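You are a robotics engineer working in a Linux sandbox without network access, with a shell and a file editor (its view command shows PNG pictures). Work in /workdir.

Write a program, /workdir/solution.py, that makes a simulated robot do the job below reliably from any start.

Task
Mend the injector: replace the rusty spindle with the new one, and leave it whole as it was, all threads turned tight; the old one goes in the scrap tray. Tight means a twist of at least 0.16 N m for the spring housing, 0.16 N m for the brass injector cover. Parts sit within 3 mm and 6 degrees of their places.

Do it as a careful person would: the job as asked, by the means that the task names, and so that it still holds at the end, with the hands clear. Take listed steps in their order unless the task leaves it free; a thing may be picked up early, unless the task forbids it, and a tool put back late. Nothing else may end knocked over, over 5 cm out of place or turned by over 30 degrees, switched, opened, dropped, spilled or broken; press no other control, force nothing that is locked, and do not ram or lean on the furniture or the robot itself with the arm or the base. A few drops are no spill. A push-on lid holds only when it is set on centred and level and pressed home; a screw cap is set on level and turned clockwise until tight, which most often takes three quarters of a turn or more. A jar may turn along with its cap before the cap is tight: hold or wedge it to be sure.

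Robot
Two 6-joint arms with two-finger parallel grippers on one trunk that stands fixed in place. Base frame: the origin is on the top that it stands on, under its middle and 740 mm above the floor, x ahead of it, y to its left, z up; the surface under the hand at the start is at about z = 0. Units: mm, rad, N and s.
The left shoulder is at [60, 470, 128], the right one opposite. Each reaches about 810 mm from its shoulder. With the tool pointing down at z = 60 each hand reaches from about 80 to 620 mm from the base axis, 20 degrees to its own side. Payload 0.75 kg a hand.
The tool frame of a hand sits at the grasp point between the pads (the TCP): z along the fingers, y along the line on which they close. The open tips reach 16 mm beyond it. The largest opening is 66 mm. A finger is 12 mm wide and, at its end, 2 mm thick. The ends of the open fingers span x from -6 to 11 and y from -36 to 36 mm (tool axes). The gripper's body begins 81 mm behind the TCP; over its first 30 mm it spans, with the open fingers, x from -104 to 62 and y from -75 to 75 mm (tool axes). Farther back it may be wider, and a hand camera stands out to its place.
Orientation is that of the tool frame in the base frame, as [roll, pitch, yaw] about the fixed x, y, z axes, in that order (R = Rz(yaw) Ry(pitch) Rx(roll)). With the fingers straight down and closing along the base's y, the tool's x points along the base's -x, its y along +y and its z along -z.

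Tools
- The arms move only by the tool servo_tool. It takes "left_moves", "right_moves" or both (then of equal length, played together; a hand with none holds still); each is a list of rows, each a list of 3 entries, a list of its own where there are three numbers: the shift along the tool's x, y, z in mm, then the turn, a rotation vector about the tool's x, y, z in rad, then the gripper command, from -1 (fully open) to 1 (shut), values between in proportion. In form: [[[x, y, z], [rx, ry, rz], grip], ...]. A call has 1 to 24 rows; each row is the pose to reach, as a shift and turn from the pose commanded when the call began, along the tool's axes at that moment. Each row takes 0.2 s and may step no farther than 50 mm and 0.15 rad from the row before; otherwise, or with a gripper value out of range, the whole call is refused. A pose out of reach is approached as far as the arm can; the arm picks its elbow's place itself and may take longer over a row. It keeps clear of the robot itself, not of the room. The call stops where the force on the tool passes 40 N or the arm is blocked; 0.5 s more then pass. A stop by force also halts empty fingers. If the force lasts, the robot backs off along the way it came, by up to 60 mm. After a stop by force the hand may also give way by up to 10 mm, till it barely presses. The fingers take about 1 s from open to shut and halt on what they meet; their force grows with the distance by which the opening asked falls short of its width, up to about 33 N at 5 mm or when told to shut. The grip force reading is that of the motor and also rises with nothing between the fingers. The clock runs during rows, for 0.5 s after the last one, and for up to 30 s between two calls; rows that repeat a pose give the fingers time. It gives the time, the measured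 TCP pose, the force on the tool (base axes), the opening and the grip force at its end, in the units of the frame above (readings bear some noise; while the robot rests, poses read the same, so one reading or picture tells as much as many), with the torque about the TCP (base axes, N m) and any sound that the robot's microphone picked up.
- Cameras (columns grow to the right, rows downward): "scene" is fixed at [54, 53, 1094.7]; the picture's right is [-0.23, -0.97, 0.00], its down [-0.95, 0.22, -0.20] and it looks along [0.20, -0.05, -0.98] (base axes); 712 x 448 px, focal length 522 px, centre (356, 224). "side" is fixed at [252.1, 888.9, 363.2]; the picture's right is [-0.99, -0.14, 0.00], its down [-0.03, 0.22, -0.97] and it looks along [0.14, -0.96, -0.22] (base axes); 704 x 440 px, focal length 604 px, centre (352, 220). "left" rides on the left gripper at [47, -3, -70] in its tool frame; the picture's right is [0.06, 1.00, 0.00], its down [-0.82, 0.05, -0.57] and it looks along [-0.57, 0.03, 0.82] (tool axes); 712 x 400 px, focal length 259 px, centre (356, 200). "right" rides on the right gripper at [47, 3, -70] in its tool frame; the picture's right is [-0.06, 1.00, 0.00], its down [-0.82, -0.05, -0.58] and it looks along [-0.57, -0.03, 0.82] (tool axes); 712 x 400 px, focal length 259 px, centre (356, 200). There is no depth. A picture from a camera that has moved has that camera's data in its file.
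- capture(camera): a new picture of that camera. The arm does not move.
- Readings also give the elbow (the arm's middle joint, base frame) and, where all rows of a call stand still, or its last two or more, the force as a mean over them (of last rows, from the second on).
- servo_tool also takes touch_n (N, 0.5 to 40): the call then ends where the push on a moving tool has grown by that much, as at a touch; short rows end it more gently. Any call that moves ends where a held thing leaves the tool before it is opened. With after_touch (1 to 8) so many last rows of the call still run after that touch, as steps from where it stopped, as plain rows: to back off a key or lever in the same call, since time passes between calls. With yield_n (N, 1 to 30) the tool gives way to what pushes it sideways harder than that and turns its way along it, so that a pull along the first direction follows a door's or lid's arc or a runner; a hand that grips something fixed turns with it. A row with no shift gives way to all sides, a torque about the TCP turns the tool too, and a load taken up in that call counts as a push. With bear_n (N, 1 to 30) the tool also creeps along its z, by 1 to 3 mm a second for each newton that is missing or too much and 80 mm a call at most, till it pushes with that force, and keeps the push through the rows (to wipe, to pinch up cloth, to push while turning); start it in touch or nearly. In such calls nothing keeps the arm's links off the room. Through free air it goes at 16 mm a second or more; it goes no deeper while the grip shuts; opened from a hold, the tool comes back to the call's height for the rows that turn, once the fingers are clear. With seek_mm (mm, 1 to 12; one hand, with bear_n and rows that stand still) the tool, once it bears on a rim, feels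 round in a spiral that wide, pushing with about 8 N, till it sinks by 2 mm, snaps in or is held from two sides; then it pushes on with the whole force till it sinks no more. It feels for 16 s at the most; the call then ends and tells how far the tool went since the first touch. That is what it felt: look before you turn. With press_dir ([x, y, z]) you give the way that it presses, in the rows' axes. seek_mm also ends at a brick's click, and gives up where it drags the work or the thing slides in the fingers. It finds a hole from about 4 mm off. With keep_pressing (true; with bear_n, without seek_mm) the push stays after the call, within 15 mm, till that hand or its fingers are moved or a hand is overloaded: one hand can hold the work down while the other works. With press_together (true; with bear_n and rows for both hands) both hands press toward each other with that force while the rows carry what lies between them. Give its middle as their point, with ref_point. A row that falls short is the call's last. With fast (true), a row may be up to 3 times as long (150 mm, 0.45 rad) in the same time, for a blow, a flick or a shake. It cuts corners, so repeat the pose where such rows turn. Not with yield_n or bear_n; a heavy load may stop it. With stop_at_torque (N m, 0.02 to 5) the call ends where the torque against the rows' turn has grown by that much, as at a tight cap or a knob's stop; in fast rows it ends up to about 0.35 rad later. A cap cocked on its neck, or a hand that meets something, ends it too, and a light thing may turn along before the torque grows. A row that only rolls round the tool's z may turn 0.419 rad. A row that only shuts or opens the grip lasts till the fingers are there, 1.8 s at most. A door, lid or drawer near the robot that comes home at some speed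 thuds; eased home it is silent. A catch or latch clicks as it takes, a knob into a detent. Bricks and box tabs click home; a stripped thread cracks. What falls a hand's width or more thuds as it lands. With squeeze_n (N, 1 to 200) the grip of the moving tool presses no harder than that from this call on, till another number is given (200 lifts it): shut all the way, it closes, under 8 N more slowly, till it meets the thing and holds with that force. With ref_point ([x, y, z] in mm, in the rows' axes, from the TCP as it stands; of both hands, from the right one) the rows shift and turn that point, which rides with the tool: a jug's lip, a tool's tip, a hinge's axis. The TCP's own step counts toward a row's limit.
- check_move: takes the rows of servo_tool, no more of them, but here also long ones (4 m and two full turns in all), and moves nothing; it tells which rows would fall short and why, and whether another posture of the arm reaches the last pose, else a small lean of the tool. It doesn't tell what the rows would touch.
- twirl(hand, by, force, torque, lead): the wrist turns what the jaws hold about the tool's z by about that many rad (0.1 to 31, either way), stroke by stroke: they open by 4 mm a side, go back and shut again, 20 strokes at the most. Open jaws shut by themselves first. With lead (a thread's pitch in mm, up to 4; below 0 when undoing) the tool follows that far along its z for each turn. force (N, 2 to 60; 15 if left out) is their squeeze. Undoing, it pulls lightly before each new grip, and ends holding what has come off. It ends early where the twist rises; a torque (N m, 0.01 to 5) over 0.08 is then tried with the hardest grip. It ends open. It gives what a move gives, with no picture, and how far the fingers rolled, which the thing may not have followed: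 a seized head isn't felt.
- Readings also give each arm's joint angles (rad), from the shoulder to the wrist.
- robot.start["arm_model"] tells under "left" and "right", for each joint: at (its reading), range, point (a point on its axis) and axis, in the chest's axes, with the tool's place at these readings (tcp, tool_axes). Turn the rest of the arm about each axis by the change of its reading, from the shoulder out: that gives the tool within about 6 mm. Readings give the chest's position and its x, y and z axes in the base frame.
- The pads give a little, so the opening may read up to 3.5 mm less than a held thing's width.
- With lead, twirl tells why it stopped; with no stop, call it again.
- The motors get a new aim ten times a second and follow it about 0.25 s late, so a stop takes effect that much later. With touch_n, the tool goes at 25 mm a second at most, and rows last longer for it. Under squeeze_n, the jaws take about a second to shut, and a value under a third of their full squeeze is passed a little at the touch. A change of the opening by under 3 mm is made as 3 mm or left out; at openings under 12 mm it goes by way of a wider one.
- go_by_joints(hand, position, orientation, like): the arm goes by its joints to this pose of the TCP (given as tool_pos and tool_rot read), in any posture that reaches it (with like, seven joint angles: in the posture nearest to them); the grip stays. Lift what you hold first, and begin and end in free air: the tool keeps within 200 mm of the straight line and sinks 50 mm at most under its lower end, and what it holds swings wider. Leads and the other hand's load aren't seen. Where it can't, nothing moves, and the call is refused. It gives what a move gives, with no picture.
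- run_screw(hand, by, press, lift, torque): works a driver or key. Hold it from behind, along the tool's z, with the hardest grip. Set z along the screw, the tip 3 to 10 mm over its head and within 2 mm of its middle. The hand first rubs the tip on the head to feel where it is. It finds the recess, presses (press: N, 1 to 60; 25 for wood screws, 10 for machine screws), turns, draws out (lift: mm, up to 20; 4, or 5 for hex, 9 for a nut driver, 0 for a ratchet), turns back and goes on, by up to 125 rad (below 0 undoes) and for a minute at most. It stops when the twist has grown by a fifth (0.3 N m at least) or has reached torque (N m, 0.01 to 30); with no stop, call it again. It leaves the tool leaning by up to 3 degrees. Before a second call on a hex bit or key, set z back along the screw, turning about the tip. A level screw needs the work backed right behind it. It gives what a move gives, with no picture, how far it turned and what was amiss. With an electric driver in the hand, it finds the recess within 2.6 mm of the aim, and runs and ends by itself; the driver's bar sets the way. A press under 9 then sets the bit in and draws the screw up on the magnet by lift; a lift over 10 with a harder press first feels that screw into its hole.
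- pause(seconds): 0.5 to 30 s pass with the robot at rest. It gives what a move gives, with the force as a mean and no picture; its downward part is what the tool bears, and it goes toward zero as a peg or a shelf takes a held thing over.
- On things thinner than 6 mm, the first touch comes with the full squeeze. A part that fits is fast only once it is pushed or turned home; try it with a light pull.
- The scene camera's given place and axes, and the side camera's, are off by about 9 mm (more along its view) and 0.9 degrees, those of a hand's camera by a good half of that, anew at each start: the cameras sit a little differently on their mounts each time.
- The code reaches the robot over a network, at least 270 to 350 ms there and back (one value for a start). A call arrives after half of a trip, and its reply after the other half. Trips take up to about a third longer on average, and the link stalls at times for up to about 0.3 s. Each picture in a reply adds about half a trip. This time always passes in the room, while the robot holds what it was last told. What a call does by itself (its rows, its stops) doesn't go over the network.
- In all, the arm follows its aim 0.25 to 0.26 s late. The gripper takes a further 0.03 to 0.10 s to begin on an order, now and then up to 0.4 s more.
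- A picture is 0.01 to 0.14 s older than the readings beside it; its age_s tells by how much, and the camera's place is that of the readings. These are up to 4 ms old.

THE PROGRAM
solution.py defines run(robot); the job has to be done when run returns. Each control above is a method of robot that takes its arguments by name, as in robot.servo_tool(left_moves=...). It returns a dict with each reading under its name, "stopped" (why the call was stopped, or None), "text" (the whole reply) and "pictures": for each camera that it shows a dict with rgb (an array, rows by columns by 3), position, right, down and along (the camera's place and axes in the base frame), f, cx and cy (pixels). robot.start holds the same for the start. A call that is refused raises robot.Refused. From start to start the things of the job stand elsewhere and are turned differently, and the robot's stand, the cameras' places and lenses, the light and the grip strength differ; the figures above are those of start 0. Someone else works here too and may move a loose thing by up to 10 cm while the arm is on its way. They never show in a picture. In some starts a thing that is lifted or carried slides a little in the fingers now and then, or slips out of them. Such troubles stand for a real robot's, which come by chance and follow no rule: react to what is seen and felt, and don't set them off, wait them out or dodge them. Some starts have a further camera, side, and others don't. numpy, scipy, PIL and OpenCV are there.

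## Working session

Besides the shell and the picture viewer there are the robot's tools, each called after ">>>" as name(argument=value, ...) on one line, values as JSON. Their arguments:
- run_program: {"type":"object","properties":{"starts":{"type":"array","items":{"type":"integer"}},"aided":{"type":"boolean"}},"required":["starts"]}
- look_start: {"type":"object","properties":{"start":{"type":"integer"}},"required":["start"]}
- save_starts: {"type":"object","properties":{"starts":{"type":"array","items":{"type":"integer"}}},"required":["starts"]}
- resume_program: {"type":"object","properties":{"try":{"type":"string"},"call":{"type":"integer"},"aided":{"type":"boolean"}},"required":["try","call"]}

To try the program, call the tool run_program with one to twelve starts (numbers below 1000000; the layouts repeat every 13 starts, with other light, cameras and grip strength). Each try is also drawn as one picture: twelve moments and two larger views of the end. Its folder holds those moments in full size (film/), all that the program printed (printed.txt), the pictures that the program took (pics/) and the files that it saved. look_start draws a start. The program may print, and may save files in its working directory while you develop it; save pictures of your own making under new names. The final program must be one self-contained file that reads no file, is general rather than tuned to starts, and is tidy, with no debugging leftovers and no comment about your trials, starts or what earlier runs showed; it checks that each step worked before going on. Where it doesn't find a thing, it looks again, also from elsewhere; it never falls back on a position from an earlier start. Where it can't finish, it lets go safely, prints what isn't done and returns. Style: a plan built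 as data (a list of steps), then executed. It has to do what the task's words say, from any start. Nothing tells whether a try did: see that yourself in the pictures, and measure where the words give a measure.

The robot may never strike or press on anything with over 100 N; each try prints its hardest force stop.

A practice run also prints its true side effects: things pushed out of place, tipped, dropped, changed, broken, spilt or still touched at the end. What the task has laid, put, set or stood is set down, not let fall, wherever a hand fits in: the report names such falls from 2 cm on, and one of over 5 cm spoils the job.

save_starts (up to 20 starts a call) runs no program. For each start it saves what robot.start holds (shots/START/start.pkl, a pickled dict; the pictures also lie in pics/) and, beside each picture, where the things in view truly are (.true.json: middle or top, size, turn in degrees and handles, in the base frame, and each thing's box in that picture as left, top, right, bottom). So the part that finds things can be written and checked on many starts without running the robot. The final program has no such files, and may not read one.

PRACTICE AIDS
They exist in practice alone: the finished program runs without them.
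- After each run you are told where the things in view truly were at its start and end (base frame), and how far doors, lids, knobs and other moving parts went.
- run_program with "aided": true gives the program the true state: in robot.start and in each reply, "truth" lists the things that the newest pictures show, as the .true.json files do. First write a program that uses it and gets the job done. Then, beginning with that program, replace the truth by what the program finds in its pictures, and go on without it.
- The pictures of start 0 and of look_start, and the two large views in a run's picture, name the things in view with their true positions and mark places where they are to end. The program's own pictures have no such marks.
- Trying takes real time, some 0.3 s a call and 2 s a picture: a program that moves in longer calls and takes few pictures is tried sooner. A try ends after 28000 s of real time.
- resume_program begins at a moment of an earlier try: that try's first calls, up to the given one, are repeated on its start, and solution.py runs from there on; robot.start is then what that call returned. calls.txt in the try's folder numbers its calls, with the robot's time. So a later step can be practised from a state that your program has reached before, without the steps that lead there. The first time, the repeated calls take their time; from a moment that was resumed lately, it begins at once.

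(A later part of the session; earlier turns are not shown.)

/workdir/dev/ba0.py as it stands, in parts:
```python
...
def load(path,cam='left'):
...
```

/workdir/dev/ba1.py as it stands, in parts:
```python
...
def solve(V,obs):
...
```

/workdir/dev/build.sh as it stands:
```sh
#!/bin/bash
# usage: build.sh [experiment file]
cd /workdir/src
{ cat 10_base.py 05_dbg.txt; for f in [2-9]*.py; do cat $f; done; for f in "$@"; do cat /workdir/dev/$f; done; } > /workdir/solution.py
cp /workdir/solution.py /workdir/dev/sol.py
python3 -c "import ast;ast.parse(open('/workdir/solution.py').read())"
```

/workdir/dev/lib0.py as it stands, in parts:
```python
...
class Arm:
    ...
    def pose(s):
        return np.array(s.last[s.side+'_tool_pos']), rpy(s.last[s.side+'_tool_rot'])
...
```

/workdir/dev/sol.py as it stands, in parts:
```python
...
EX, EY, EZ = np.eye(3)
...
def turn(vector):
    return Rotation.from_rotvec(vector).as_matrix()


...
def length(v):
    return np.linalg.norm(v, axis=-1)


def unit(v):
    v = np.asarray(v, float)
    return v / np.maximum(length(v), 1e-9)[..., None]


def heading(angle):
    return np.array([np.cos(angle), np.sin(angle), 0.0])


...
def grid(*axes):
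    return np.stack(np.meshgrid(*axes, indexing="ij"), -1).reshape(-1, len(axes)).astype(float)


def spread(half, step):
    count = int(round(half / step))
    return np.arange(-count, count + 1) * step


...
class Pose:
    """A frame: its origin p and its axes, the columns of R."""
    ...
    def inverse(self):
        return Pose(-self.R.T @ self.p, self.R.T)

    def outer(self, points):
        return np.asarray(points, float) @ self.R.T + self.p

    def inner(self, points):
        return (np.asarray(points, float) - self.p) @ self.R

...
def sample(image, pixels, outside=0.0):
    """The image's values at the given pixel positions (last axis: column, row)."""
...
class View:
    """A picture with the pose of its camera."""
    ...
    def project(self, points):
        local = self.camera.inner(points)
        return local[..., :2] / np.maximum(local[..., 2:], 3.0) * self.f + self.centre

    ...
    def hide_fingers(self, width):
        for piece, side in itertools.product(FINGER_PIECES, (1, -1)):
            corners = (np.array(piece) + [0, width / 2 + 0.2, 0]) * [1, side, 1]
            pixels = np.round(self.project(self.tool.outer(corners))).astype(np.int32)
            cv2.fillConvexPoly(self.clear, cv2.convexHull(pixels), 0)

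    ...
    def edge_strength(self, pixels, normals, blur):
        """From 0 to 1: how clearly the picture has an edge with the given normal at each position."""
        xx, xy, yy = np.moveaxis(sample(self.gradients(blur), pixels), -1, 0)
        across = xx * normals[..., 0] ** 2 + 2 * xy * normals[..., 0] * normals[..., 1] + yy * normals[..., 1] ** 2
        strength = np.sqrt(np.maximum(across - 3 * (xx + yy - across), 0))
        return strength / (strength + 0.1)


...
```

```bash
cd /workdir; cat src/20_view.py
```

```text
# ---------------------------------------------------------------- pictures

# Convex pieces of a finger as (x, y outward from its pad, z) in the tool frame.
FINGER_PIECES = (
    [(x, y, z) for xs, ys, z in (((-3, 9), (0, 2.5), 16.5), ((-33, 21), (0, 15), -42)) for x in xs for y in ys],
    [(x, y, z) for xs, ys, z in (((-20, 22), (0, 18), -38), ((-33, 29), (0, 30), -47), ((-25, 25), (0, 70), -64))
     for x in xs for y in ys])


def sample(image, pixels, outside=0.0):
    """The image's values at the given pixel positions (last axis: column, row)."""
    flat = np.asarray(pixels, np.float32).reshape(-1, 2)
    padded = np.zeros((-(-len(flat) // 1000) * 1000, 2), np.float32)
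    padded[:len(flat)] = np.clip(flat, -1e4, 1e4)
    values = cv2.remap(image, padded.reshape(-1, 1000, 2), None, cv2.INTER_LINEAR,
                       borderMode=cv2.BORDER_CONSTANT, borderValue=outside)
    return values.reshape((-1,) + image.shape[2:])[:len(flat)].reshape(pixels.shape[:-1] + image.shape[2:])


class View:
    """A picture with the pose of its camera."""

    def __init__(self, picture, camera):
        self.rgb = np.ascontiguousarray(picture["rgb"], np.uint8)
        self.camera = camera
        self.f = float(picture["f"])
        self.centre = np.array([picture["cx"], picture["cy"]], float) - 0.5
        self.clear = np.zeros(self.rgb.shape[:2], np.float32)
        self.clear[2:-2, 2:-2] = 1
        self.arm = self.q = self.tool = None
        self.maps = {}

    def project(self, points):
        local = self.camera.inner(points)
        return local[..., :2] / np.maximum(local[..., 2:], 3.0) * self.f + self.centre

    def rays(self, pixels):
        flat = (np.asarray(pixels, float) - self.centre) / self.f
        return np.concatenate([flat, np.ones(flat.shape[:-1] + (1,))], -1)

    def hide_fingers(self, width):
        for piece, side in itertools.product(FINGER_PIECES, (1, -1)):
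            corners = (np.array(piece) + [0, width / 2 + 0.2, 0]) * [1, side, 1]
            pixels = np.round(self.project(self.tool.outer(corners))).astype(np.int32)
            cv2.fillConvexPoly(self.clear, cv2.convexHull(pixels), 0)

    def plan_view(self, image, corner, size, scale):
        """The image laid out on the bench top; column u, row v shows the point corner + scale * (u, v)."""
        lens = np.array([[self.f, 0, self.centre[0]], [0, self.f, self.centre[1]], [0, 0, 1]])
        plane = np.c_[EX * scale, EY * scale, np.r_[corner, 0] - self.camera.p]
        homography = lens @ self.camera.R.T @ plane
        flat = cv2.warpPerspective(image, homography, size, flags=cv2.INTER_LINEAR | cv2.WARP_INVERSE_MAP)
        u, v = np.meshgrid(np.arange(size[0]), np.arange(size[1]))
        flat[homography[2, 0] * u + homography[2, 1] * v + homography[2, 2] <= 1] = 0
        return flat

    def gradients(self, blur):
        """Products gx gx, gx gy, gy gy of the colour gradients, which tell how strong an edge is in any direction."""
        if ("edges", blur) not in self.maps:
            logs = cv2.GaussianBlur(np.log(self.rgb.astype(np.float32) + 25), (0, 0), blur)
            mix = np.array([[0.4, 0.4, 0.2], [1.5, -1.5, 0], [0.6, 0.6, -1.2]], np.float32)
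            channels = cv2.transform(logs, mix)
            gx, gy = (cv2.Sobel(channels, -1, *order) * (np.hypot(blur, 1.2) / 8) for order in ((1, 0), (0, 1)))
            self.maps["edges", blur] = np.dstack([(gx * gx).sum(2), (gx * gy).sum(2), (gy * gy).sum(2)])
        return self.maps["edges", blur]

    def edge_strength(self, pixels, normals, blur):
        """From 0 to 1: how clearly the picture has an edge with the given normal at each position."""
        xx, xy, yy = np.moveaxis(sample(self.gradients(blur), pixels), -1, 0)
        across = xx * normals[..., 0] ** 2 + 2 * xy * normals[..., 0] * normals[..., 1] + yy * normals[..., 1] ** 2
        strength = np.sqrt(np.maximum(across - 3 * (xx + yy - across), 0))
        return strength / (strength + 0.1)


# ---------------------------------------------------------------- calibration

def grain_features(view):
    """Distinct spots of the bench's grain: their pixels and descriptors."""
    if "grain" not in view.maps:
        scale = np.clip(view.camera.p[2] / 300, 0.7, 1.2)
        ahead = view.camera.p[:2] + view.camera.axis[:2] * min(view.camera.p[2], 300) * 0.7
        corner = ahead - 330 * scale
        flat = view.plan_view(view.rgb, corner, (660, 660), scale)
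        usable = view.plan_view(view.clear, corner, (660, 660), scale) > 0.99
        usable = cv2.erode(usable.astype(np.uint8), np.ones((9, 9), np.uint8))
        grey = cv2.cvtColor(flat, cv2.COLOR_RGB2GRAY)
        grey = cv2.convertScaleAbs(grey, alpha=130 / max(np.median(grey[usable > 0]), 20) if usable.any() else 1)
        points, descriptors = cv2.SIFT_create(1500, contrastThreshold=0.015).detectAndCompute(grey, usable)
        places = np.array([point.pt for point in points]).reshape(-1, 2) * scale + corner
        view.maps["grain"] = (places, view.project(np.c_[places, np.zeros(len(places))]), descriptors)
    return view.maps["grain"]


def shared_grain(first, second):
    """Pixels in two views that show the same spots of the bench top."""
    (places_a, pixels_a, marks_a), (places_b, pixels_b, marks_b) = grain_features(first), grain_features(second)
    none = np.zeros((0, 2)), np.zeros((0, 2))
    if min(len(places_a), len(places_b)) < 20:
        return none
    pairs = np.array([(best.queryIdx, best.trainIdx)
                      for best, runner_up in cv2.BFMatcher().knnMatch(marks_a, marks_b, k=2)
                      if best.distance < 0.75 * runner_up.distance], int).reshape(-1, 2)
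    pairs = pairs[length(places_a[pairs[:, 0]] - places_b[pairs[:, 1]]) < 70]
    if len(pairs) < 15:
        return none
    a, b = pixels_a[pairs[:, 0]], pixels_b[pairs[:, 1]]
    agreeing = cv2.findHomography(a, b, cv2.RANSAC, 1.5)[1]
    if agreeing is None or agreeing.sum() < 15:
        return none
    return a[agreeing.ravel() > 0], b[agreeing.ravel() > 0]


def calibrate(arm, views):
    """Find the arm's errors that make the views agree on the bench top.  Other arms' views stay as they are."""
    matches = [(i, j, *shared_grain(views[i], views[j])) for i, j in itertools.combinations(range(len(views)), 2)
               if arm in (views[i].arm, views[j].arm)]
    matches = [(i, j, a[::len(a) // 80 + 1], b[::len(a) // 80 + 1]) for i, j, a, b in matches if len(a)]
    if len(matches) < 10:
        return False
    first, second = (np.concatenate([np.full(len(match[2]), match[k]) for match in matches]) for k in (0, 1))
    rays = np.concatenate([views[i].rays(a) for i, _, a, _ in matches])
    seen = np.concatenate([views[j].rays(b)[:, :2] for _, j, _, b in matches])

    def misfit(scaled):
        cameras = [arm.camera_at(view.q, scaled * arm.ERROR_SIZES) if view.arm is arm else view.camera
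                   for view in views]
        p, R = np.array([camera.p for camera in cameras]), np.array([camera.R for camera in cameras])
        out = np.einsum("nab,nb->na", R[first], rays)
        spots = p[first] - out * (p[first, 2] / out[:, 2])[:, None]
        local = np.einsum("nab,na->nb", R[second], spots - p[second])
        return np.r_[((local[:, :2] / local[:, 2:] - seen) * views[0].f / 2).ravel(), scaled]

    scaled = arm.errors / arm.ERROR_SIZES
    for tolerance in (3.0, 0.3):
        scaled = least_squares(misfit, scaled, loss="soft_l1", f_scale=tolerance, max_nfev=40).x
    typical = 2 * np.median(length(misfit(scaled)[:-len(scaled)].reshape(-1, 2)))
    trace("calibrate", len(matches), len(rays), typical, scaled * arm.ERROR_SIZES * np.where(arm.ERROR_SIZES < 1, 1e3, 1))
    if typical > 1.2:
        return False
    arm.errors = scaled * arm.ERROR_SIZES
    for view in views:
        if view.arm is arm:
            view.camera, view.tool = arm.camera_at(view.q), arm.tool_at(view.q)
    return True
```

```bash
cd /workdir; cat src/30_arm.py; cat dev/x1.py
```

```text
# ---------------------------------------------------------------- the arm

UPPER_ARM = np.array([59.55, 0.0, 300.0])
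FOREARM = 300.0
HAND = 199.75
JOINT_LOW = np.array([-3.0, -1.7, 0.45, -2.9, 0.3, -2.98])
JOINT_HIGH = np.array([3.0, 1.17, 3.0, 2.9, 2.13, 2.98])
# How far a joint's command is ahead of the joint while it slides backward or forward.
LAG_BACK = np.array([-2.0, -24.0, -6.5, -3.0, -4.0, -3.0]) * 1e-3
LAG_FORTH = np.array([2.0, 3.0, 6.5, 3.0, 4.0, 3.0]) * 1e-3
FULL_OPENING = 66.0


def arm_frames(q):
    """Elbow, wrist and tool pose for the joint angles q, seen from the shoulder."""
    R = about_z(q[0]) @ about_y(q[1])
    elbow = R @ UPPER_ARM
    R = R @ about_y(q[2])
    wrist = elbow + R[:, 2] * FOREARM
    R = R @ about_z(q[3]) @ about_y(q[4]) @ about_z(q[5])
    return elbow, wrist, Pose(wrist + R[:, 2] * HAND, R)


def joints_for(tool):
    """Joint angles (elbow up, wrist bent forward) for a tool pose seen from the shoulder."""
    wrist = tool.p - tool.axis * HAND
    upper, crook = length(UPPER_ARM), np.arctan2(UPPER_ARM[0], UPPER_ARM[2])
    cosine = np.clip((wrist @ wrist - upper ** 2 - FOREARM ** 2) / (2 * upper * FOREARM), -1, 1)
    bend = np.arccos(cosine)
    waist = np.arctan2(wrist[1], wrist[0])
    shoulder = (np.arctan2(np.hypot(*wrist[:2]), wrist[2]) - crook
                - np.arctan2(FOREARM * np.sin(bend), upper + FOREARM * cosine))
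    M = (about_z(waist) @ about_y(shoulder + bend + crook)).T @ tool.R
    return np.array([waist, shoulder, bend + crook, np.arctan2(M[1, 2], M[0, 2]),
                     np.arccos(np.clip(M[2, 2], -1, 1)), np.arctan2(M[2, 1], -M[2, 0])])


def within_limits(q):
    return bool(np.all((q > JOINT_LOW) & (q < JOINT_HIGH)))


def picture_pose(picture):
    axes = np.array([picture["right"], picture["down"], picture["along"]], float).T
    return Pose(np.array(picture["position"], float), Rotation.from_matrix(axes).as_matrix())


class Arm:
    """One arm.  Poses given to it and taken from it are true ones, as far as it is calibrated."""

    # Expected size of the errors: joint zeros, camera turn, camera shift, base lean, base shift.
    ERROR_SIZES = np.array([0.02] + [0.04] * 4 + [0.02] + [0.01] * 3 + [7.0] * 3 + [0.003] * 2 + [2.0] * 2)

    def __init__(self, robot, side):
        self.robot, self.side = robot, side
        self.shoulder = np.array(robot.start["chest position"]) + robot.start["arm_model"][side]["point"][1]
        self.errors = np.zeros(len(self.ERROR_SIZES))
        self.calibrated = False
        self.lag = np.clip(0.0, LAG_BACK, LAG_FORTH)
        self.opening = FULL_OPENING
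        self.read(robot.start)
        self.mount = self.read_tool().inverse() @ picture_pose(robot.start["pictures"][side])
        self.home = self.q.copy()

    # -- where it is

    def read(self, reply):
        self.reply = reply
        self.q = joints_for(self.read_tool().moved(-self.shoulder))
        self.width = float(reply[self.side + "_grip_width"])

    def read_tool(self):
        return Pose(np.array(self.reply[self.side + "_tool_pos"], float),
                    Rotation.from_euler("xyz", self.reply[self.side + "_tool_rot"]).as_matrix())

    def base(self, errors=None):
        errors = self.errors if errors is None else errors
        return Pose(self.shoulder + [errors[14], errors[15], 0], turn([errors[12], errors[13], 0]))

    def tool_at(self, q, errors=None):
        errors = self.errors if errors is None else errors
        return self.base(errors) @ arm_frames(q + errors[:6])[2]

    def camera_at(self, q, errors=None):
        errors = self.errors if errors is None else errors
        return self.tool_at(q, errors) @ Pose(self.mount.p + errors[9:12], turn(errors[6:9]) @ self.mount.R)

    @property
    def tool(self):
        return self.tool_at(self.q)

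    def joints(self, tool):
        return joints_for(self.base().inverse() @ tool) - self.errors[:6]

    def twist(self):
        """The torque read about the tool's z."""
        return float(np.array(self.reply[self.side + "_wrist_torque"]) @ self.tool.axis)

    def look(self):
        picture = self.robot.capture(camera=self.side)["pictures"][self.side]
        q = joints_for((picture_pose(picture) @ self.mount.inverse()).moved(-self.shoulder))
        view = View(picture, self.camera_at(q))
        view.arm, view.q, view.tool = self, q, self.tool_at(q)
        view.hide_fingers(self.width)
        return view

    # -- moving

    def send(self, aims, free=True, **options):
        """Command a run of joint angles.  In free air the lag is known to stay within its band."""
        start = self.q + self.lag
        origin = arm_frames(start)[2].inverse()
        grip = float(np.clip(1 - 2 * self.opening / FULL_OPENING, -1, 1))
        poses = [origin @ arm_frames(aim)[2] for aim in aims]
        turns = [turn_of(pose.R) for pose in poses]
        rows = [[pose.p.tolist(), vector.tolist(), grip] for pose, vector in zip(poses, turns)]
        self.read(self.robot.servo_tool(**{self.side + "_moves": rows}, **options))
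        stopped = self.reply["stopped"]
        self.lag = aims[-1] - self.q
        if stopped:
            self.lag = (LAG_BACK + LAG_FORTH) / 2
        elif free:
            self.lag = np.clip(self.lag, LAG_BACK, LAG_FORTH)
        return stopped

    def follow(self, path, pace, free=True):
        """Run along a path of joint angles at up to pace mm a row, leading each joint by its friction."""
        path = np.vstack([self.q, path])
        poses = [arm_frames(q)[2] for q in path]
        gaps = [max(length(b.p - a.p), 300 * length(turn_of(a.R.T @ b.R)), 1e-6)
                for a, b in zip(poses, poses[1:])]
        way = np.r_[0, np.cumsum(gaps)]
        count = int(np.ceil(way[-1] / pace))
        marks = np.arange(1, count + 1) * way[-1] / count
        if count > 2:
            marks = np.r_[marks[0] / 3, marks[:-1], way[-1] - marks[0] / 3, way[-1]]
        points = np.array([np.interp(marks, way, column) for column in path.T]).T
        for chunk in np.array_split(points, -(-len(points) // 24)):
            lag, last, aims = self.lag, self.q, []
            moving = np.abs(chunk - self.q).max(0) > 4e-4
            for q in chunk:
                ahead = np.where(q > last, LAG_FORTH, LAG_BACK)
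                lag = np.where(moving, lag + np.clip(400 * np.abs(q - last), 0, 1) * (ahead - lag), lag)
                aims.append(q + lag)
                last = q
            stopped = self.send(self.thinned(aims), free)
            if stopped:
                raise Trouble(f"the {self.side} arm was stopped: {stopped}")

    def thinned(self, aims):
        """The aims, with a halfway point before the first if that is too long a step."""
        step = arm_frames(self.q + self.lag)[2].inverse() @ arm_frames(aims[0])[2]
        if len(aims) < 24 and (length(step.p) > 40 or length(turn_of(step.R)) > 0.12):
            return [(self.q + self.lag + aims[0]) / 2] + aims
        return aims

    def line(self, start, goal):
        """Joint angles along the straight line between two tool poses."""
        vector = turn_of(goal.R @ start.R.T)
        count = int(max(length(goal.p - start.p) / 12, length(vector) / 0.08)) + 1
        return np.array([self.joints(Pose(start.p + (goal.p - start.p) * k, turn(vector * k) @ start.R))
                         for k in np.arange(1, count + 1) / count])

    def glide(self, goal, pace=12, free=True):
        path = self.line(self.tool, goal)
        if np.abs(np.diff(np.vstack([self.q, path]), axis=0)).max() > 0.5:
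            raise Trouble(f"the {self.side} arm cannot go straight there")
        self.follow(path, pace, free)

    def settle(self, goal, point=(0, 0, 16), across=0.6, along=1.2, lean=0.015, tries=7):
        """Nudge single joints till a point of the tool (in its frame) is where the goal pose has it."""
        target = goal.outer(point)
        scale = np.array([across, across, along, lean, lean, 0.05])

        def miss(q):
            tool = self.tool_at(q)
            return np.r_[target - tool.outer(point), turn_of(goal.R @ tool.R.T)] / scale

        for _ in range(tries):
            error = miss(self.q)
            if length(error[:2]) < 1 and np.abs(error[2:]).max() < 1:
                return True
            effect = np.array([error - miss(self.q + 1e-3 * e) for e in np.eye(6)]).T / 1e-3
            options = []
            for chosen in itertools.product([False, True], repeat=6):
                chosen = np.array(chosen)
                if chosen.any():
                    step = np.zeros(6)
                    step[chosen] = np.linalg.lstsq(effect[:, chosen], error, rcond=None)[0]
                    slack = np.where(step > 0, LAG_FORTH, LAG_BACK) - self.lag
                    scatter = chosen * (1.2e-3 + 0.1 * np.abs(slack)) * length(effect.T)
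                    options.append((np.sum((error - effect @ step) ** 2) + np.sum(scatter ** 2),
                                    step + chosen * slack))
            change = min(options, key=lambda option: option[0])[1]
            count = int(np.abs(change).max() / 0.03) + 2
            if self.send([self.q + self.lag + change * (k + 1) / count for k in range(count)]):
                raise Trouble(f"the {self.side} arm was stopped: {self.reply['stopped']}")
        return length(miss(self.q)[:3]) < 2

    def grip(self, opening, **options):
        self.opening = opening
        return self.send([self.q + self.lag] * 2, free=False, **options)


VIEWS=[]
def snap(arm,tag):
    v=arm.look(); r=arm.robot.capture if False else None
    VIEWS.append(dict(tag=tag,rgb=v.rgb,q=v.q,cam=(v.camera.p,v.camera.R),tool=(v.tool.p,v.tool.R),w=arm.width,truth=TRUTH(arm)))
    return v
def TRUTH(arm): return {t['name']:t for t in arm.reply.get('truth',[])}
def tinfo(arm,name):
    t=TRUTH(arm).get(name)
    return None if t is None else (t['centre'],t['yaw'],t['tilt'])
def say(arm,tag,name=None):
    s=arm.side
    trace(tag,arm.reply['clock'],arm.tool.p,'F',arm.reply[s+'_ft_force'],'tw',arm.twist(),'w',arm.width,arm.reply[s+'_grip_force'],tinfo(arm,name) if name else '',[l for l in arm.reply['text'].split('\n') if not l.startswith(('right','chest','left','clock'))])
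def hover(x,y,z,yaw=0,pitch=0,roll=0): return Pose(np.array([x,y,z],float),about_z(yaw)@turn([roll,0,0])@about_y(pitch)@DOWN)
def jmove(arm,goal,pace=30):
    q=arm.joints(goal); assert within_limits(q),q
    arm.follow(arm.q+(q-arm.q)*np.linspace(0,1,12)[1:,None],pace)
def survey(arm,c):
    V=[]
    for a in [(-20,60,310,0),(-20,-80,310,-0.6),(0,-100,240,-1.3),(0,0,220,-2.2),(0,0,220,-1.0,0.3),(-60,0,220,0),(0,-60,220,1.2),(0,0,240,0,0.4),(-20,0,240,0,-0.2,-0.4),(-20,130,160,-0.6)]:
        jmove(arm,hover(c[0]+a[0],c[1]+a[1],*a[2:])); V.append(arm.look())
    trace(calibrate(arm,V))
    return V
def run(robot):
    arm=Arm(robot,'left'); c=TRUTH(arm)['brass injector cover']['centre']
    V=survey(arm,c)
    rng=np.random.RandomState(0)
    jmove(arm,hover(c[0],c[1],230))
    for k in range(14):
        g=hover(c[0]+rng.randn()*3,c[1]+rng.randn()*3,200+25*(k%2==0)*(k<8))
        arm.glide(g); out=[]
        for i in range(7):
            e=arm.tool.outer([0,0,40])-g.outer([0,0,40]); out.append('(%.1f %.1f %.1f)'%tuple(e))
            t=arm.reply['clock']; arm.settle(g,(0,0,40),tries=1)
            if t==arm.reply['clock']: break
        trace(*out)
```

View /workdir/start0/pics/000_scene.png

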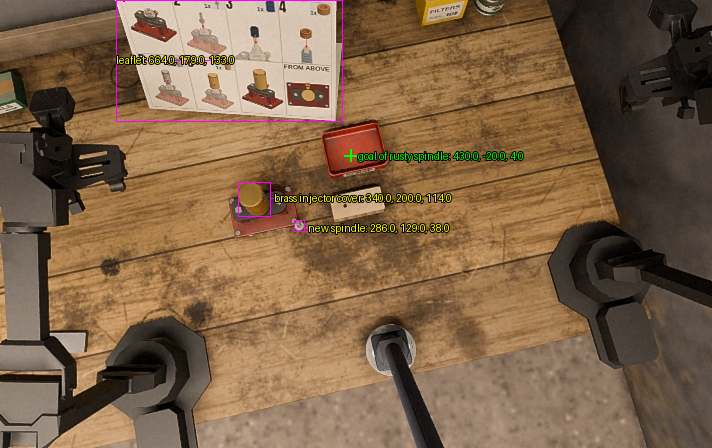

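View /workdir/start0/pics/000_side.png

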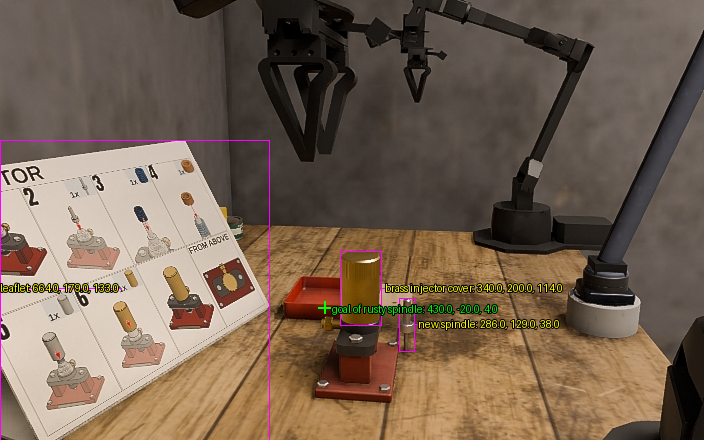

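```bash
cd /workdir; ls runs/007_start0 runs/007_start0/pics runs/010_start0; cat dev/mont.py; cat dev/lib0.py | head -80; nproc; free -g
```

```text
runs/007_start0:
calls.txt
film
film.png
log.pkl
pics
printed.txt
solution.py

runs/007_start0/pics:
000_left.json
000_left.png
000_right.json
000_right.png
000_scene.json
000_scene.png
000_side.json
000_side.png
052_left.json
052_left.png
053_side.json
053_side.png
056_left.json
056_left.png
057_side.json
057_side.png
059_left.json
059_left.png
060_side.json
060_side.png
064_left.json
064_left.png
067_side.json
067_side.png
069_left.json
069_left.png
071_left.json
071_left.png
074_left.json
074_left.png
076_left.json
076_left.png
079_left.json
079_left.png
081_left.json
081_left.png
082_side.json
082_side.png
088_left.json
088_left.png
142_left.json
142_left.png
143_side.json
143_side.png
145_left.json
145_left.png
146_side.json
146_side.png
149_left.json
149_left.png
150_side.json
150_side.png
153_left.json
153_left.png
155_side.json
155_side.png
157_left.json
157_left.png
160_left.json
160_left.png
162_left.json
162_left.png
164_left.json
164_left.png
166_left.json
166_left.png
168_left.json
168_left.png
170_side.json
170_side.png
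172_left.json
172_left.png
174_left.json
174_left.png
176_left.json
176_left.png
177_side.json
177_side.png

runs/010_start0:
calls.txt
film
film.png
pics
printed.txt
solution.py
import sys,cv2,numpy as np
out=sys.argv[1]; cols=int(sys.argv[2]); sc=float(sys.argv[3]); fs=sys.argv[4:]
ims=[]
for f in fs:
    flip=f.startswith('~'); f=f.lstrip('~')
    im=cv2.imread(f)
    if flip: im=im[::-1,::-1].copy()
    im=cv2.resize(im,None,fx=sc,fy=sc,interpolation=cv2.INTER_CUBIC if sc>1 else cv2.INTER_AREA)
    cv2.putText(im,f.split('/')[-1],(4,14),0,0.45,(0,255,255),1); ims.append(im)
h=max(i.shape[0] for i in ims); w=max(i.shape[1] for i in ims)
ims=[cv2.copyMakeBorder(i,0,h-i.shape[0],0,w-i.shape[1],0) for i in ims]
while len(ims)%cols: ims.append(np.zeros_like(ims[0]))
cv2.imwrite(out,np.vstack([np.hstack(ims[i:i+cols]) for i in range(0,len(ims),cols)]))
import numpy as np, cv2, pickle, os
from scipy.spatial.transform import Rotation as Rot

def rpy(v): return Rot.from_euler('xyz', v).as_matrix()
def Rz(a): return Rot.from_rotvec([0,0,a]).as_matrix()
def Ry(a): return Rot.from_rotvec([0,a,0]).as_matrix()
def Rx(a): return Rot.from_rotvec([a,0,0]).as_matrix()
DOWN=np.diag([-1.,1,-1])
LOG=[]
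class Arm:
    def __init__(s,robot,side):
        s.r=robot; s.side=side; s.last=robot.start
        s.p,s.R=s.pose(); s.grip=-1.0
        if s.last[side+'_grip_width']<60: s.grip=1.0
    def pose(s):
        return np.array(s.last[s.side+'_tool_pos']), rpy(s.last[s.side+'_tool_rot'])
    def note(s,res,tag=''):
        s.last=res
        LOG.append((tag,{k:v for k,v in res.items()},s.p.copy(),s.R.copy()))
        p,R=s.pose()
        print(tag,'t',res['clock'],'pos',p.round(1),'cmd-err',(p-s.p).round(1),np.degrees(Rot.from_matrix(R@s.R.T).as_rotvec()).round(2),'F',res[s.side+'_ft_force'],'T',res[s.side+'_wrist_torque'],'w',res[s.side+'_grip_width'],res[s.side+'_grip_force'],'stop',res['stopped'],list(res.get('pictures',{})))
        return res
    def move(s,p=None,R=None,grip=None,step=30,astep=0.14,hold=0,tag='move',**kw):
        p=s.p if p is None else np.array(p,float); R=s.R if R is None else R
        if grip is not None: s.grip=grip
        while True:
            d=s.R.T@(p-s.p); rv=Rot.from_matrix(s.R.T@R).as_rotvec()
            n=max(1,int(np.ceil(max(np.linalg.norm(d)/step,np.linalg.norm(rv)/astep))))
            m=min(n,24-hold)
            rows=[[(d*(i+1)/n).tolist(),(rv*(i+1)/n).tolist(),float(s.grip)] for i in range(m)]
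            if m==n: rows+=[rows[-1]]*hold
            res=s.r.servo_tool(**{s.side+'_moves':rows},**kw)
            s.p=s.p+s.R@d*m/n; s.R=s.R@Rot.from_rotvec(rv*m/n).as_matrix()
            s.note(res,tag)
            if m==n or res['stopped']: return res
    def cap(s,cam=None,tag='cap'):
        res=s.r.capture(camera=cam or s.side)
        LOG.append((tag,dict(res),s.p.copy(),s.R.copy()))
        return res
def dump(name='log.pkl'):
    pickle.dump(LOG,open(name,'wb'))
def show(r):
    print('   TEXT:',[l for l in r['text'].split('\n') if not l.startswith(('right','chest','left_','clock'))])
    print('   TRUTH',[(t['name'],t.get('centre'),t.get('size'),t.get('yaw'),t.get('tilt'),t.get('foot_top_z')) for t in r.get('truth',[]) if t['name'] not in('leaflet','scrap tray','carton','wax tin','spindle block')])
def goto(L,p,R=None,n=3,tol=1.0,**kw):
    p=np.array(p,float)
    L.move(p,R,**kw)
    for i in range(n):
        e=p-L.pose()[0]
        if np.linalg.norm(e)<tol: break
        L.move(L.p+e*0.9,tag='  corr')
def roll(L,a,dz=0,grip=None,**kw):
    n=int(np.ceil(abs(a)/0.3))
    rows=[[[0,0,dz*(i+1)/n],[0,0,a*(i+1)/n],L.grip] for i in range(n)]
    res=L.r.servo_tool(**{L.side+'_moves':rows},**kw)
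    L.p=L.p+L.R@[0,0,dz]; L.R=L.R@Rz(a)
    return L.note(res,'roll')
def unscrew(L,n,half=1.5):
    roll(L,half)
    for k in range(n):
        L.move(grip=1,tag='shut')
        show(roll(L,-2*half,-1.5*2*half/6.283))
        L.move(grip=-1,tag='open')
        roll(L,2*half if k<n-1 else half)
2
               total        used        free      shared  buff/cache   available
Mem:               3           0           3           0           0           3
Swap:              0           0           0
```

```bash
cd /workdir; P=runs/007_start0/pics; python3 dev/mont.py m0.png 2 1.0 ~$P/157_left.png ~$P/160_left.png ~$P/162_left.png ~$P/164_left.png ~$P/166_left.png ~$P/168_left.png $P/170_side.png ~$P/172_left.png
```

```text
(no output)
```

View /workdir/m0.png

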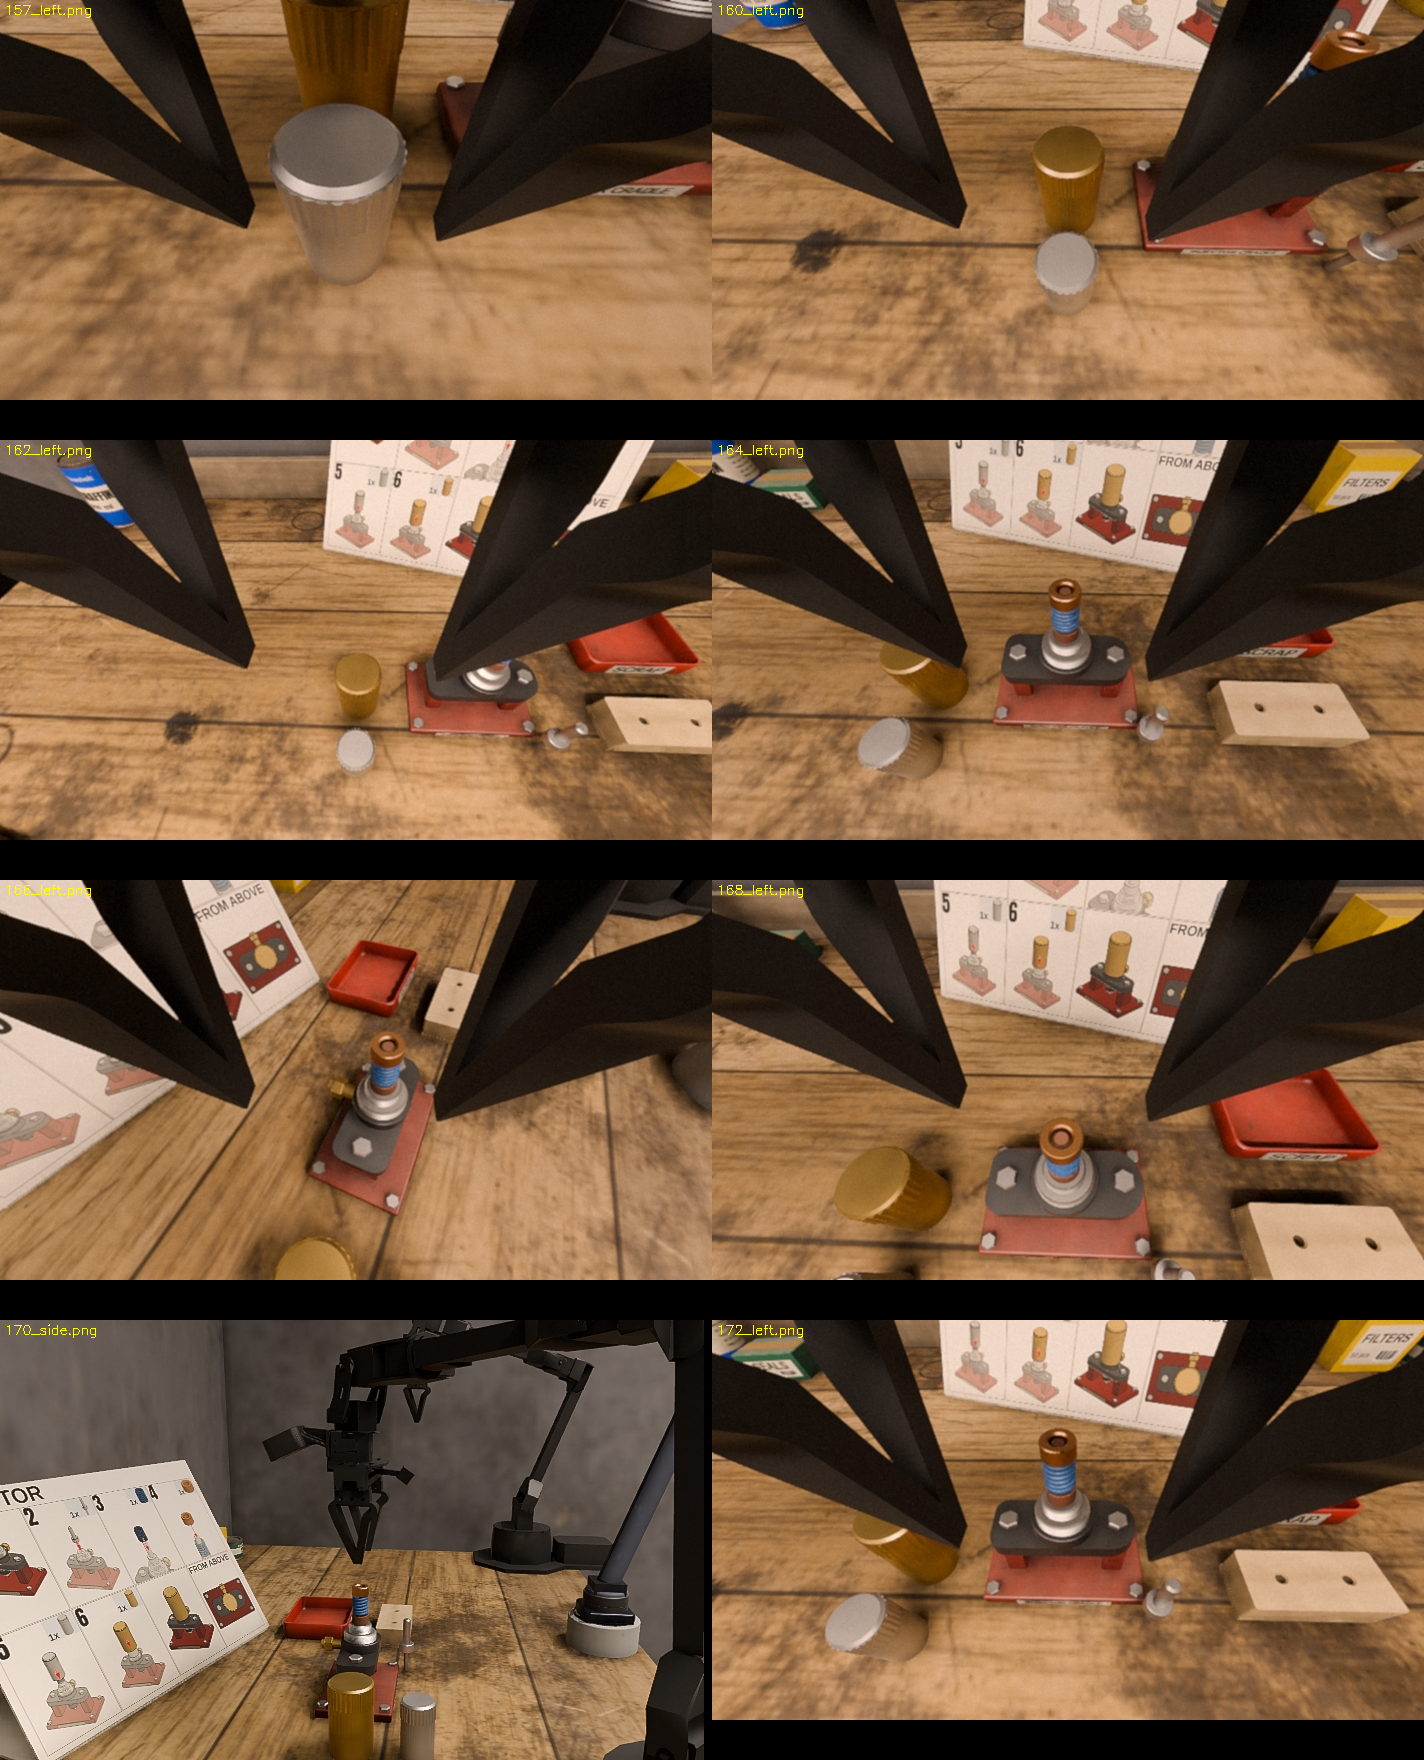

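```bash
cd /workdir; cat > src/25_fit.py <<'EOF'

# ---------------------------------------------------------------- outlines

class Shape:
    """What a thing looks like in its own frame: round drums (low z, high z, radius), circles and straight edges."""

    def __init__(self, name, drums=(), circles=(), edges=(), blocks=(), step=2.0):
        self.name, self.step = name, step
        self.drums = np.array(drums, float).reshape(-1, 3)
        self.solids = np.array([(0, 0, *drum) for drum in drums] + list(blocks), float).reshape(-1, 5)
        points, tangents = [np.zeros((0, 3))], [np.zeros((0, 3))]
        for x, y, z, radius in circles:
            angles = np.linspace(0, 2 * np.pi, max(int(2 * np.pi * radius / step), 10), endpoint=False)
            out = np.c_[np.cos(angles), np.sin(angles), 0 * angles]
            points.append([x, y, z] + radius * out)
            tangents.append(np.cross(EZ, out))
        for a, b in np.array(edges, float).reshape(-1, 2, 3):
            points.append(np.linspace(a, b, int(length(b - a) / step) + 2))
            tangents.append(np.tile(unit(b - a), (len(points[-1]), 1)))
        self.points, self.tangents = np.vstack(points), np.vstack(tangents)

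    def hides(self, points, eye):
        """Which of the points (own frame) it hides from the eye."""
        x, y, low, high, radius = self.solids.T[:, :, None]
        ray = eye - points
        rise = np.where(np.abs(ray[:, 2]) < 1e-6, 1e-6, ray[:, 2])
        ends = np.array([(low + 0.3 - points[:, 2]) / rise, (high - 0.3 - points[:, 2]) / rise])
        first, last = np.maximum(ends.min(0), 0), np.minimum(ends.max(0), 1)
        dx, dy = points[:, 0] - x, points[:, 1] - y
        nearest = np.clip(-(dx * ray[:, 0] + dy * ray[:, 1]) / (length(ray[:, :2]) ** 2 + 1e-9), first, last)
        return ((first < last) & (np.hypot(dx + nearest * ray[:, 0], dy + nearest * ray[:, 1]) < radius - 0.3)).any(0)

    def outline(self, eye):
        """Points and tangents of the edges that an eye (own frame) sees."""
        points, tangents = [self.points], [self.tangents]
        distance, bearing = length(eye[:2]), np.arctan2(eye[1], eye[0])
        for (low, high, radius), side in itertools.product(self.drums, (1, -1)):
            if distance > radius + 5 and high - low > 3:
                heights = np.linspace(low + 1, high - 1, int((high - low) / self.step) + 1)
                points.append(radius * heading(bearing + side * np.arccos(radius / distance)) + heights[:, None] * EZ)
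                tangents.append(np.tile(EZ, (len(heights), 1)))
        points, tangents = np.vstack(points), np.vstack(tangents)
        seen = ~self.hides(points, eye)
        return points[seen], tangents[seen]


def traced(shape, pose, view, others=()):
    """The outline's points that a view shows, with their pixels and the normals there."""
    points, tangents = shape.outline(pose.inner(view.camera.p))
    places = pose.outer(points)
    pixels = view.project(places)
    along = view.project(pose.outer(points + 0.5 * tangents)) - pixels
    seen = (sample(view.clear, pixels) > 0.99) & (view.camera.inner(places)[:, 2] > 20)
    for other, at in others:
        seen &= ~other.hides(at.inner(places), at.inner(view.camera.p))
    return points[seen], pixels[seen], unit(along[seen])[:, ::-1] * [1, -1]


@dataclass
class Fit:
    pose: Pose
    support: float
    extent: int


def fit_outline(shape, pose, views, freedom, frame=None, others=(), search=True):
    """Move a shape from a first guess to where its outline lies on the views' edges.

    freedom is the expected error of the guess, as shifts along and turns about the axes of frame."""
    frame = frame or Pose(pose.p, np.eye(3))
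    free = np.flatnonzero(freedom)
    sizes = np.array(freedom, float)[free]
    local = frame.inverse() @ pose

    def posed(scaled):
        change = np.zeros(6)
        change[free] = scaled * sizes
        return frame @ Pose(change[:3], turn(change[3:])) @ local

    def measure(scaled, offsets, blur):
        """For each outline point, how the freedoms move it along its normal, and the edges along that normal."""
        now, nudged = posed(scaled), [posed(scaled + 0.01 * e) for e in np.eye(len(free))]
        slopes, strengths = [], []
        for view in views:
            points, pixels, normals = traced(shape, now, view, others)
            slopes.append(np.array([((view.project(other.outer(points)) - pixels) * normals).sum(1) / 0.01
                                    for other in nudged]).T)
            across = pixels[:, None] + offsets[:, None] * normals[:, None]
            strengths.append(view.edge_strength(across, normals[:, None], blur))
        return np.vstack(slopes), np.vstack(strengths)

    scaled = np.zeros(len(free))
    slopes = measure(scaled, np.zeros(1), 1.0)[0]
    if len(slopes) < 12:
        return Fit(pose, 0.0, len(slopes))
    if search:
        sway = np.sqrt((slopes ** 2).mean(0))
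        gap = 1.0
        while np.prod(2 * np.round(2.2 * sway / gap) + 1) > 6000:
            gap *= 1.2
        trials = grid(*[spread(2.2, gap / max(s, 1e-6)) for s in sway])
        reach = np.ceil(min(np.abs(slopes).sum(1).max() * 2.5, 90)) + 1
        slopes, strengths = measure(scaled, spread(reach, 1), 1.0 if gap < 2 else 2.0)
        keep = np.arange(0, len(slopes), len(slopes) // 500 + 1)
        columns = np.clip(np.round(trials @ slopes[keep].T) + reach, 0, 2 * reach).astype(int)
        scaled = trials[np.argmax(strengths[keep, columns].mean(1) - 0.004 * (trials ** 2).sum(1))]
    offsets = spread(5, 0.5)
    for blur_of_match in (2.0, 1.5, 1.1, 0.9, 0.7, 0.7, 0.7):
        slopes, strengths = measure(scaled, offsets, 0.8)
        if len(slopes) < 12:
            return Fit(pose, 0.0, len(slopes))
        before, middle, after = strengths[:, :-2], strengths[:, 1:-1], strengths[:, 2:]
        peaks = middle * (middle > before) * (middle >= after)
        places = offsets[1:-1] + 0.25 * (after - before) / np.maximum(2 * middle - before - after, 1e-6) * (peaks > 0)
        weights = peaks ** 2 * np.exp(-0.5 * (places / blur_of_match) ** 2)
        weights /= weights.sum(1, keepdims=True) + 0.04
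        trust = min(1.0, 150 / len(slopes))
        normal = trust * (slopes.T * weights.sum(1)) @ slopes + np.eye(len(free))
        scaled = scaled + np.linalg.solve(normal, trust * slopes.T @ (weights * places).sum(1) - scaled)
    return Fit(posed(scaled), float(weights.sum(1).mean()), len(slopes))

EOF
cat > dev/t0.py <<'EOF'
import sys,pickle,numpy as np,cv2
sys.path.insert(0,'/workdir/dev')
from sol import *
def mkview(rgb,pc,Rc,pt=None,Rt=None,w=66,f=None):
    v=View(dict(rgb=rgb,f=f,cx=rgb.shape[1]/2,cy=rgb.shape[0]/2),Pose(np.array(pc),np.array(Rc)))
    if pt is not None:
        v.tool=Pose(np.array(pt),np.array(Rt)); v.hide_fingers(w)
    return v
def crop(view,items,centre,half=60,sc=4,flip=True,others=()):
    c=np.round(view.project(np.array(centre,float))).astype(int)
    M=np.array([[sc,0,-(c[0]-half)*sc],[0,sc,-(c[1]-half)*sc]],float)
    im=cv2.warpAffine(view.rgb[...,::-1].copy(),M,(2*half*sc,2*half*sc),flags=cv2.INTER_CUBIC)
    for k,(s,p) in enumerate(items):
        _,px,_=traced(s,p,view,[o for j,o in enumerate(items) if j!=k]+list(others))
        for u in px@M[:,:2].T+M[:,2]: cv2.circle(im,(int(round(u[0])),int(round(u[1]))),1,[(0,255,0),(255,0,255),(255,255,0),(0,0,255)][k%4],-1)
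    return im[::-1,::-1].copy() if flip else im
def sheet(ims,cols,out):
    ims=list(ims)
    while len(ims)%cols: ims.append(np.zeros_like(ims[0]))
    cv2.imwrite(out,np.vstack([np.hstack(ims[i:i+cols]) for i in range(0,len(ims),cols)]))
EOF
dev/build.sh; python3 - <<'EOF'
import pickle
V=pickle.load(open('/workdir/dev/V9_0.pkl','rb'))
print(type(V),len(V)); print({k:getattr(v,'shape',v) for k,v in V[0].items()})
for v in V: print(v['ptool'].round(0), v['pc'].round(0))
EOF
cat shots/0/pics/000_left.json; ls shots/0 shots/0/pics; cat shots/0/pics/000_scene.true.json | head -80
```

```text
<class 'list'> 26
{'rgb': (400, 712, 3), 'R': (3, 3), 'p': (3,), 'f': 259.3, 'r': {'stopped': None, 'text': "clock: 1.9\nleft_tool_pos: [317.7, 301.6, 303.1]\nleft_tool_rot: [3.138, 0.0, 3.138]\nleft_ft_force: [-2.7, 2.6, -2.0]\nleft_mean force: [-2.86, 1.38, -1.27]\nleft_wrist_torque: [0.08, 0.18, -0.04]\nleft_grip_width: 66.0\nleft_grip_force: 0.1\nleft_joint angles: [0.579, -0.143, 0.0, 1.48, -0.002, 1.806, 0.576]\nleft_elbow: [73.9, 461.1, 433.0]\nright_tool_pos: [300.5, -470.0, 326.2]\nright_tool_rot: [-3.141, -0.007, -3.14]\nright_ft_force: [-0.9, 0.5, 0.0]\nright_mean force: [-0.1, -0.51, -0.6]\nright_wrist_torque: [0.04, -0.12, 0.05]\nright_grip_width: 66.0\nright_grip_force: 0.1\nright_joint angles: [0.0, -0.335, 0.0, 1.585, -0.002, 1.901, -0.003]\nright_elbow: [17.0, -470.0, 431.2]\nleft joints allow a turn about the tool's z of: [3.491, -2.443]\nchest position: [0.2, -0.1, 128.1]\nchest axes: [[1.0, 0.0, 0.0], [0.0, 1.0, 0.0], [0.0, 0.0, 1.0]]", 'clock': 1.9, 'left_tool_pos': [317.7, 301.6, 303.1], 'left_tool_rot': [3.138, 0.0, 3.138], 'left_ft_force': [-2.7, 2.6, -2.0], 'left_mean force': [-2.86, 1.38, -1.27], 'left_wrist_torque': [0.08, 0.18, -0.04], 'left_grip_width': 66.0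, 'left_grip_force': 0.1, 'left_joint angles': [0.579, -0.143, 0.0, 1.48, -0.002, 1.806, 0.576], 'left_elbow': [73.9, 461.1, 433.0], 'right_tool_pos': [300.5, -470.0, 326.2], 'right_tool_rot': [-3.141, -0.007, -3.14], 'right_ft_force': [-0.9, 0.5, 0.0], 'right_mean force': [-0.1, -0.51, -0.6], 'right_wrist_torque': [0.04, -0.12, 0.05], 'right_grip_width': 66.0, 'right_grip_force': 0.1, 'right_joint angles': [0.0, -0.335, 0.0, 1.585, -0.002, 1.901, -0.003], 'right_elbow': [17.0, -470.0, 431.2], "left joints allow a turn about the tool's z of": [3.491, -2.443], 'chest position': [0.2, -0.1, 128.1], 'chest axes': [[1.0, 0.0, 0.0], [0.0, 1.0, 0.0], [0.0, 0.0, 1.0]], 'truth': [{'name': 'new spindle', 'centre': [286.0, 129.0, 38.0], 'size': [20.0, 20.0, 75.0], 'yaw': 158.0, 'tilt': 0, 'foot_top_z': [0.0, 75.0]}, {'name': 'brass injector cover', 'centre': [340.0, 200.0, 114.0], 'size': [48.0, 48.0, 80.0], 'yaw': -90.0, 'tilt': 0, 'foot_top_z': [74.0, 154.0]}, {'name': 'scrap tray', 'top': [430.0, -20.0, 4.0], 'size': [120.0, 90.0], 'yaw': -90.0}, {'name': 'spindle block', 'centre': [310.0, 0.0, 15.0], 'size': [110.0, 50.0, 30.0], 'yaw': -90.0, 'tilt': 0, 'foot_top_z': [0.0, 30.0]}, {'name': 'leaflet', 'centre': [664.0, 179.0, 133.0], 'size': [420.0, 193.0, 265.0], 'yaw': -107.0, 'tilt': 0, 'foot_top_z': [0.0, 265.0]}, {'name': 'scrap tray', 'centre': [430.0, -20.0, 14.0], 'size': [130.0, 100.0, 28.0], 'yaw': -90.0, 'tilt': 0, 'foot_top_z': [0.0, 28.0]}], 'pictures': {}}, 'tag': 'cap', 'cmd': (array([320., 300., 300.]), array([[-1.00000000e+00, -4.08176703e-19,  1.40082261e-18],
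       [-1.70162242e-19,  1.00000000e+00, -1.08663122e-19],
       [ 1.13837611e-18, -6.92266556e-19, -1.00000000e+00]])), 'truth': [{'name': 'new spindle', 'centre': [286.0, 129.0, 38.0], 'size': [20.0, 20.0, 75.0], 'yaw': 158.0, 'tilt': 0, 'foot_top_z': [0.0, 75.0]}, {'name': 'brass injector cover', 'centre': [340.0, 200.0, 114.0], 'size': [48.0, 48.0, 80.0], 'yaw': -90.0, 'tilt': 0, 'foot_top_z': [74.0, 154.0]}, {'name': 'scrap tray', 'top': [430.0, -20.0, 4.0], 'size': [120.0, 90.0], 'yaw': -90.0}, {'name': 'spindle block', 'centre': [310.0, 0.0, 15.0], 'size': [110.0, 50.0, 30.0], 'yaw': -90.0, 'tilt': 0, 'foot_top_z': [0.0, 30.0]}, {'name': 'leaflet', 'centre': [664.0, 179.0, 133.0], 'size': [420.0, 193.0, 265.0], 'yaw': -107.0, 'tilt': 0, 'foot_top_z': [0.0, 265.0]}, {'name': 'scrap tray', 'centre': [430.0, -20.0, 14.0], 'size': [130.0, 100.0, 28.0], 'yaw': -90.0, 'tilt': 0, 'foot_top_z': [0.0, 28.0]}], 'Rt': (3, 3), 'pt': (3,), 'n': 3814, 'q': (6,), 'T': (6,), 'pc': (3,), 'Rc': (3, 3), 'ptool': (3,), 'Rtool': (3, 3)}
[324. 306. 303.] [272. 296. 366.]
[345. 203. 300.] [292. 194. 362.]
[291. 202. 232.] [252. 192. 304.]
[325. 101. 257.] [272. 108. 320.]
[339.  40. 255.] [294.  57. 321.]
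[334. 141. 214.] [300. 176. 279.]
[329. 243. 205.] [352. 278. 275.]
[329. 243. 205.] [314. 287. 273.]
[329. 244. 204.] [281. 266. 267.]
[329. 244. 204.] [273. 228. 263.]
[328. 244. 204.] [295. 195. 262.]
[328. 244. 204.] [334. 189. 265.]
[333. 176. 206.] [318. 121. 265.]
[251. 236. 201.] [196. 219. 259.]
[323. 246. 227.] [303. 230. 305.]
[288. 236. 227.] [213. 221. 258.]
[325. 244. 230.] [271. 204. 279.]
[326. 244. 224.] [269. 259. 281.]
[320. 323. 239.] [292. 340. 314.]
[295. 383. 236.] [242. 392. 298.]
[301. 388. 143.] [246. 398. 203.]
[305. 391.  73.] [250. 402. 134.]
[305. 392.  72.] [251. 402. 132.]
[305. 392.  71.] [251. 402. 132.]
[305. 392.  71.] [251. 402. 132.]
[294. 383. 232.] [240. 391. 294.]
{"position": [305.5, 406.0, 385.2], "right": [-0.0582, 0.9983, 0.0049], "down": [0.8211, 0.045, 0.5689], "along": [0.5678, 0.0372, -0.8223], "f": 259.3, "cx": 356.0, "cy": 200.0, "age_s": 0.019}shots/0:
pics
start.pkl

shots/0/pics:
000_left.json
000_left.png
000_left.true.json
000_right.json
000_right.png
000_right.true.json
000_scene.json
000_scene.png
000_scene.true.json
000_side.json
000_side.png
000_side.true.json
{"time_s": 0.0, "things": [{"name": "new spindle", "centre": [286.0, 129.0, 38.0], "size": [20.0, 20.0, 75.0], "yaw": 158.0, "tilt": 0, "foot_top_z": [0.0, 75.0], "box": [294, 220, 304, 231]}, {"name": "brass injector cover", "centre": [340.0, 200.0, 114.0], "size": [48.0, 48.0, 80.0], "yaw": -90.0, "tilt": 0, "foot_top_z": [74.0, 154.0], "box": [238, 182, 270, 216]}, {"name": "scrap tray", "top": [430.0, -20.0, 4.0], "size": [120.0, 90.0], "yaw": -90.0}, {"name": "leaflet", "centre": [664.0, 179.0, 133.0], "size": [420.0, 193.0, 265.0], "yaw": -107.0, "tilt": 0, "foot_top_z": [0.0, 265.0], "box": [116, 0, 342, 121]}]}
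```

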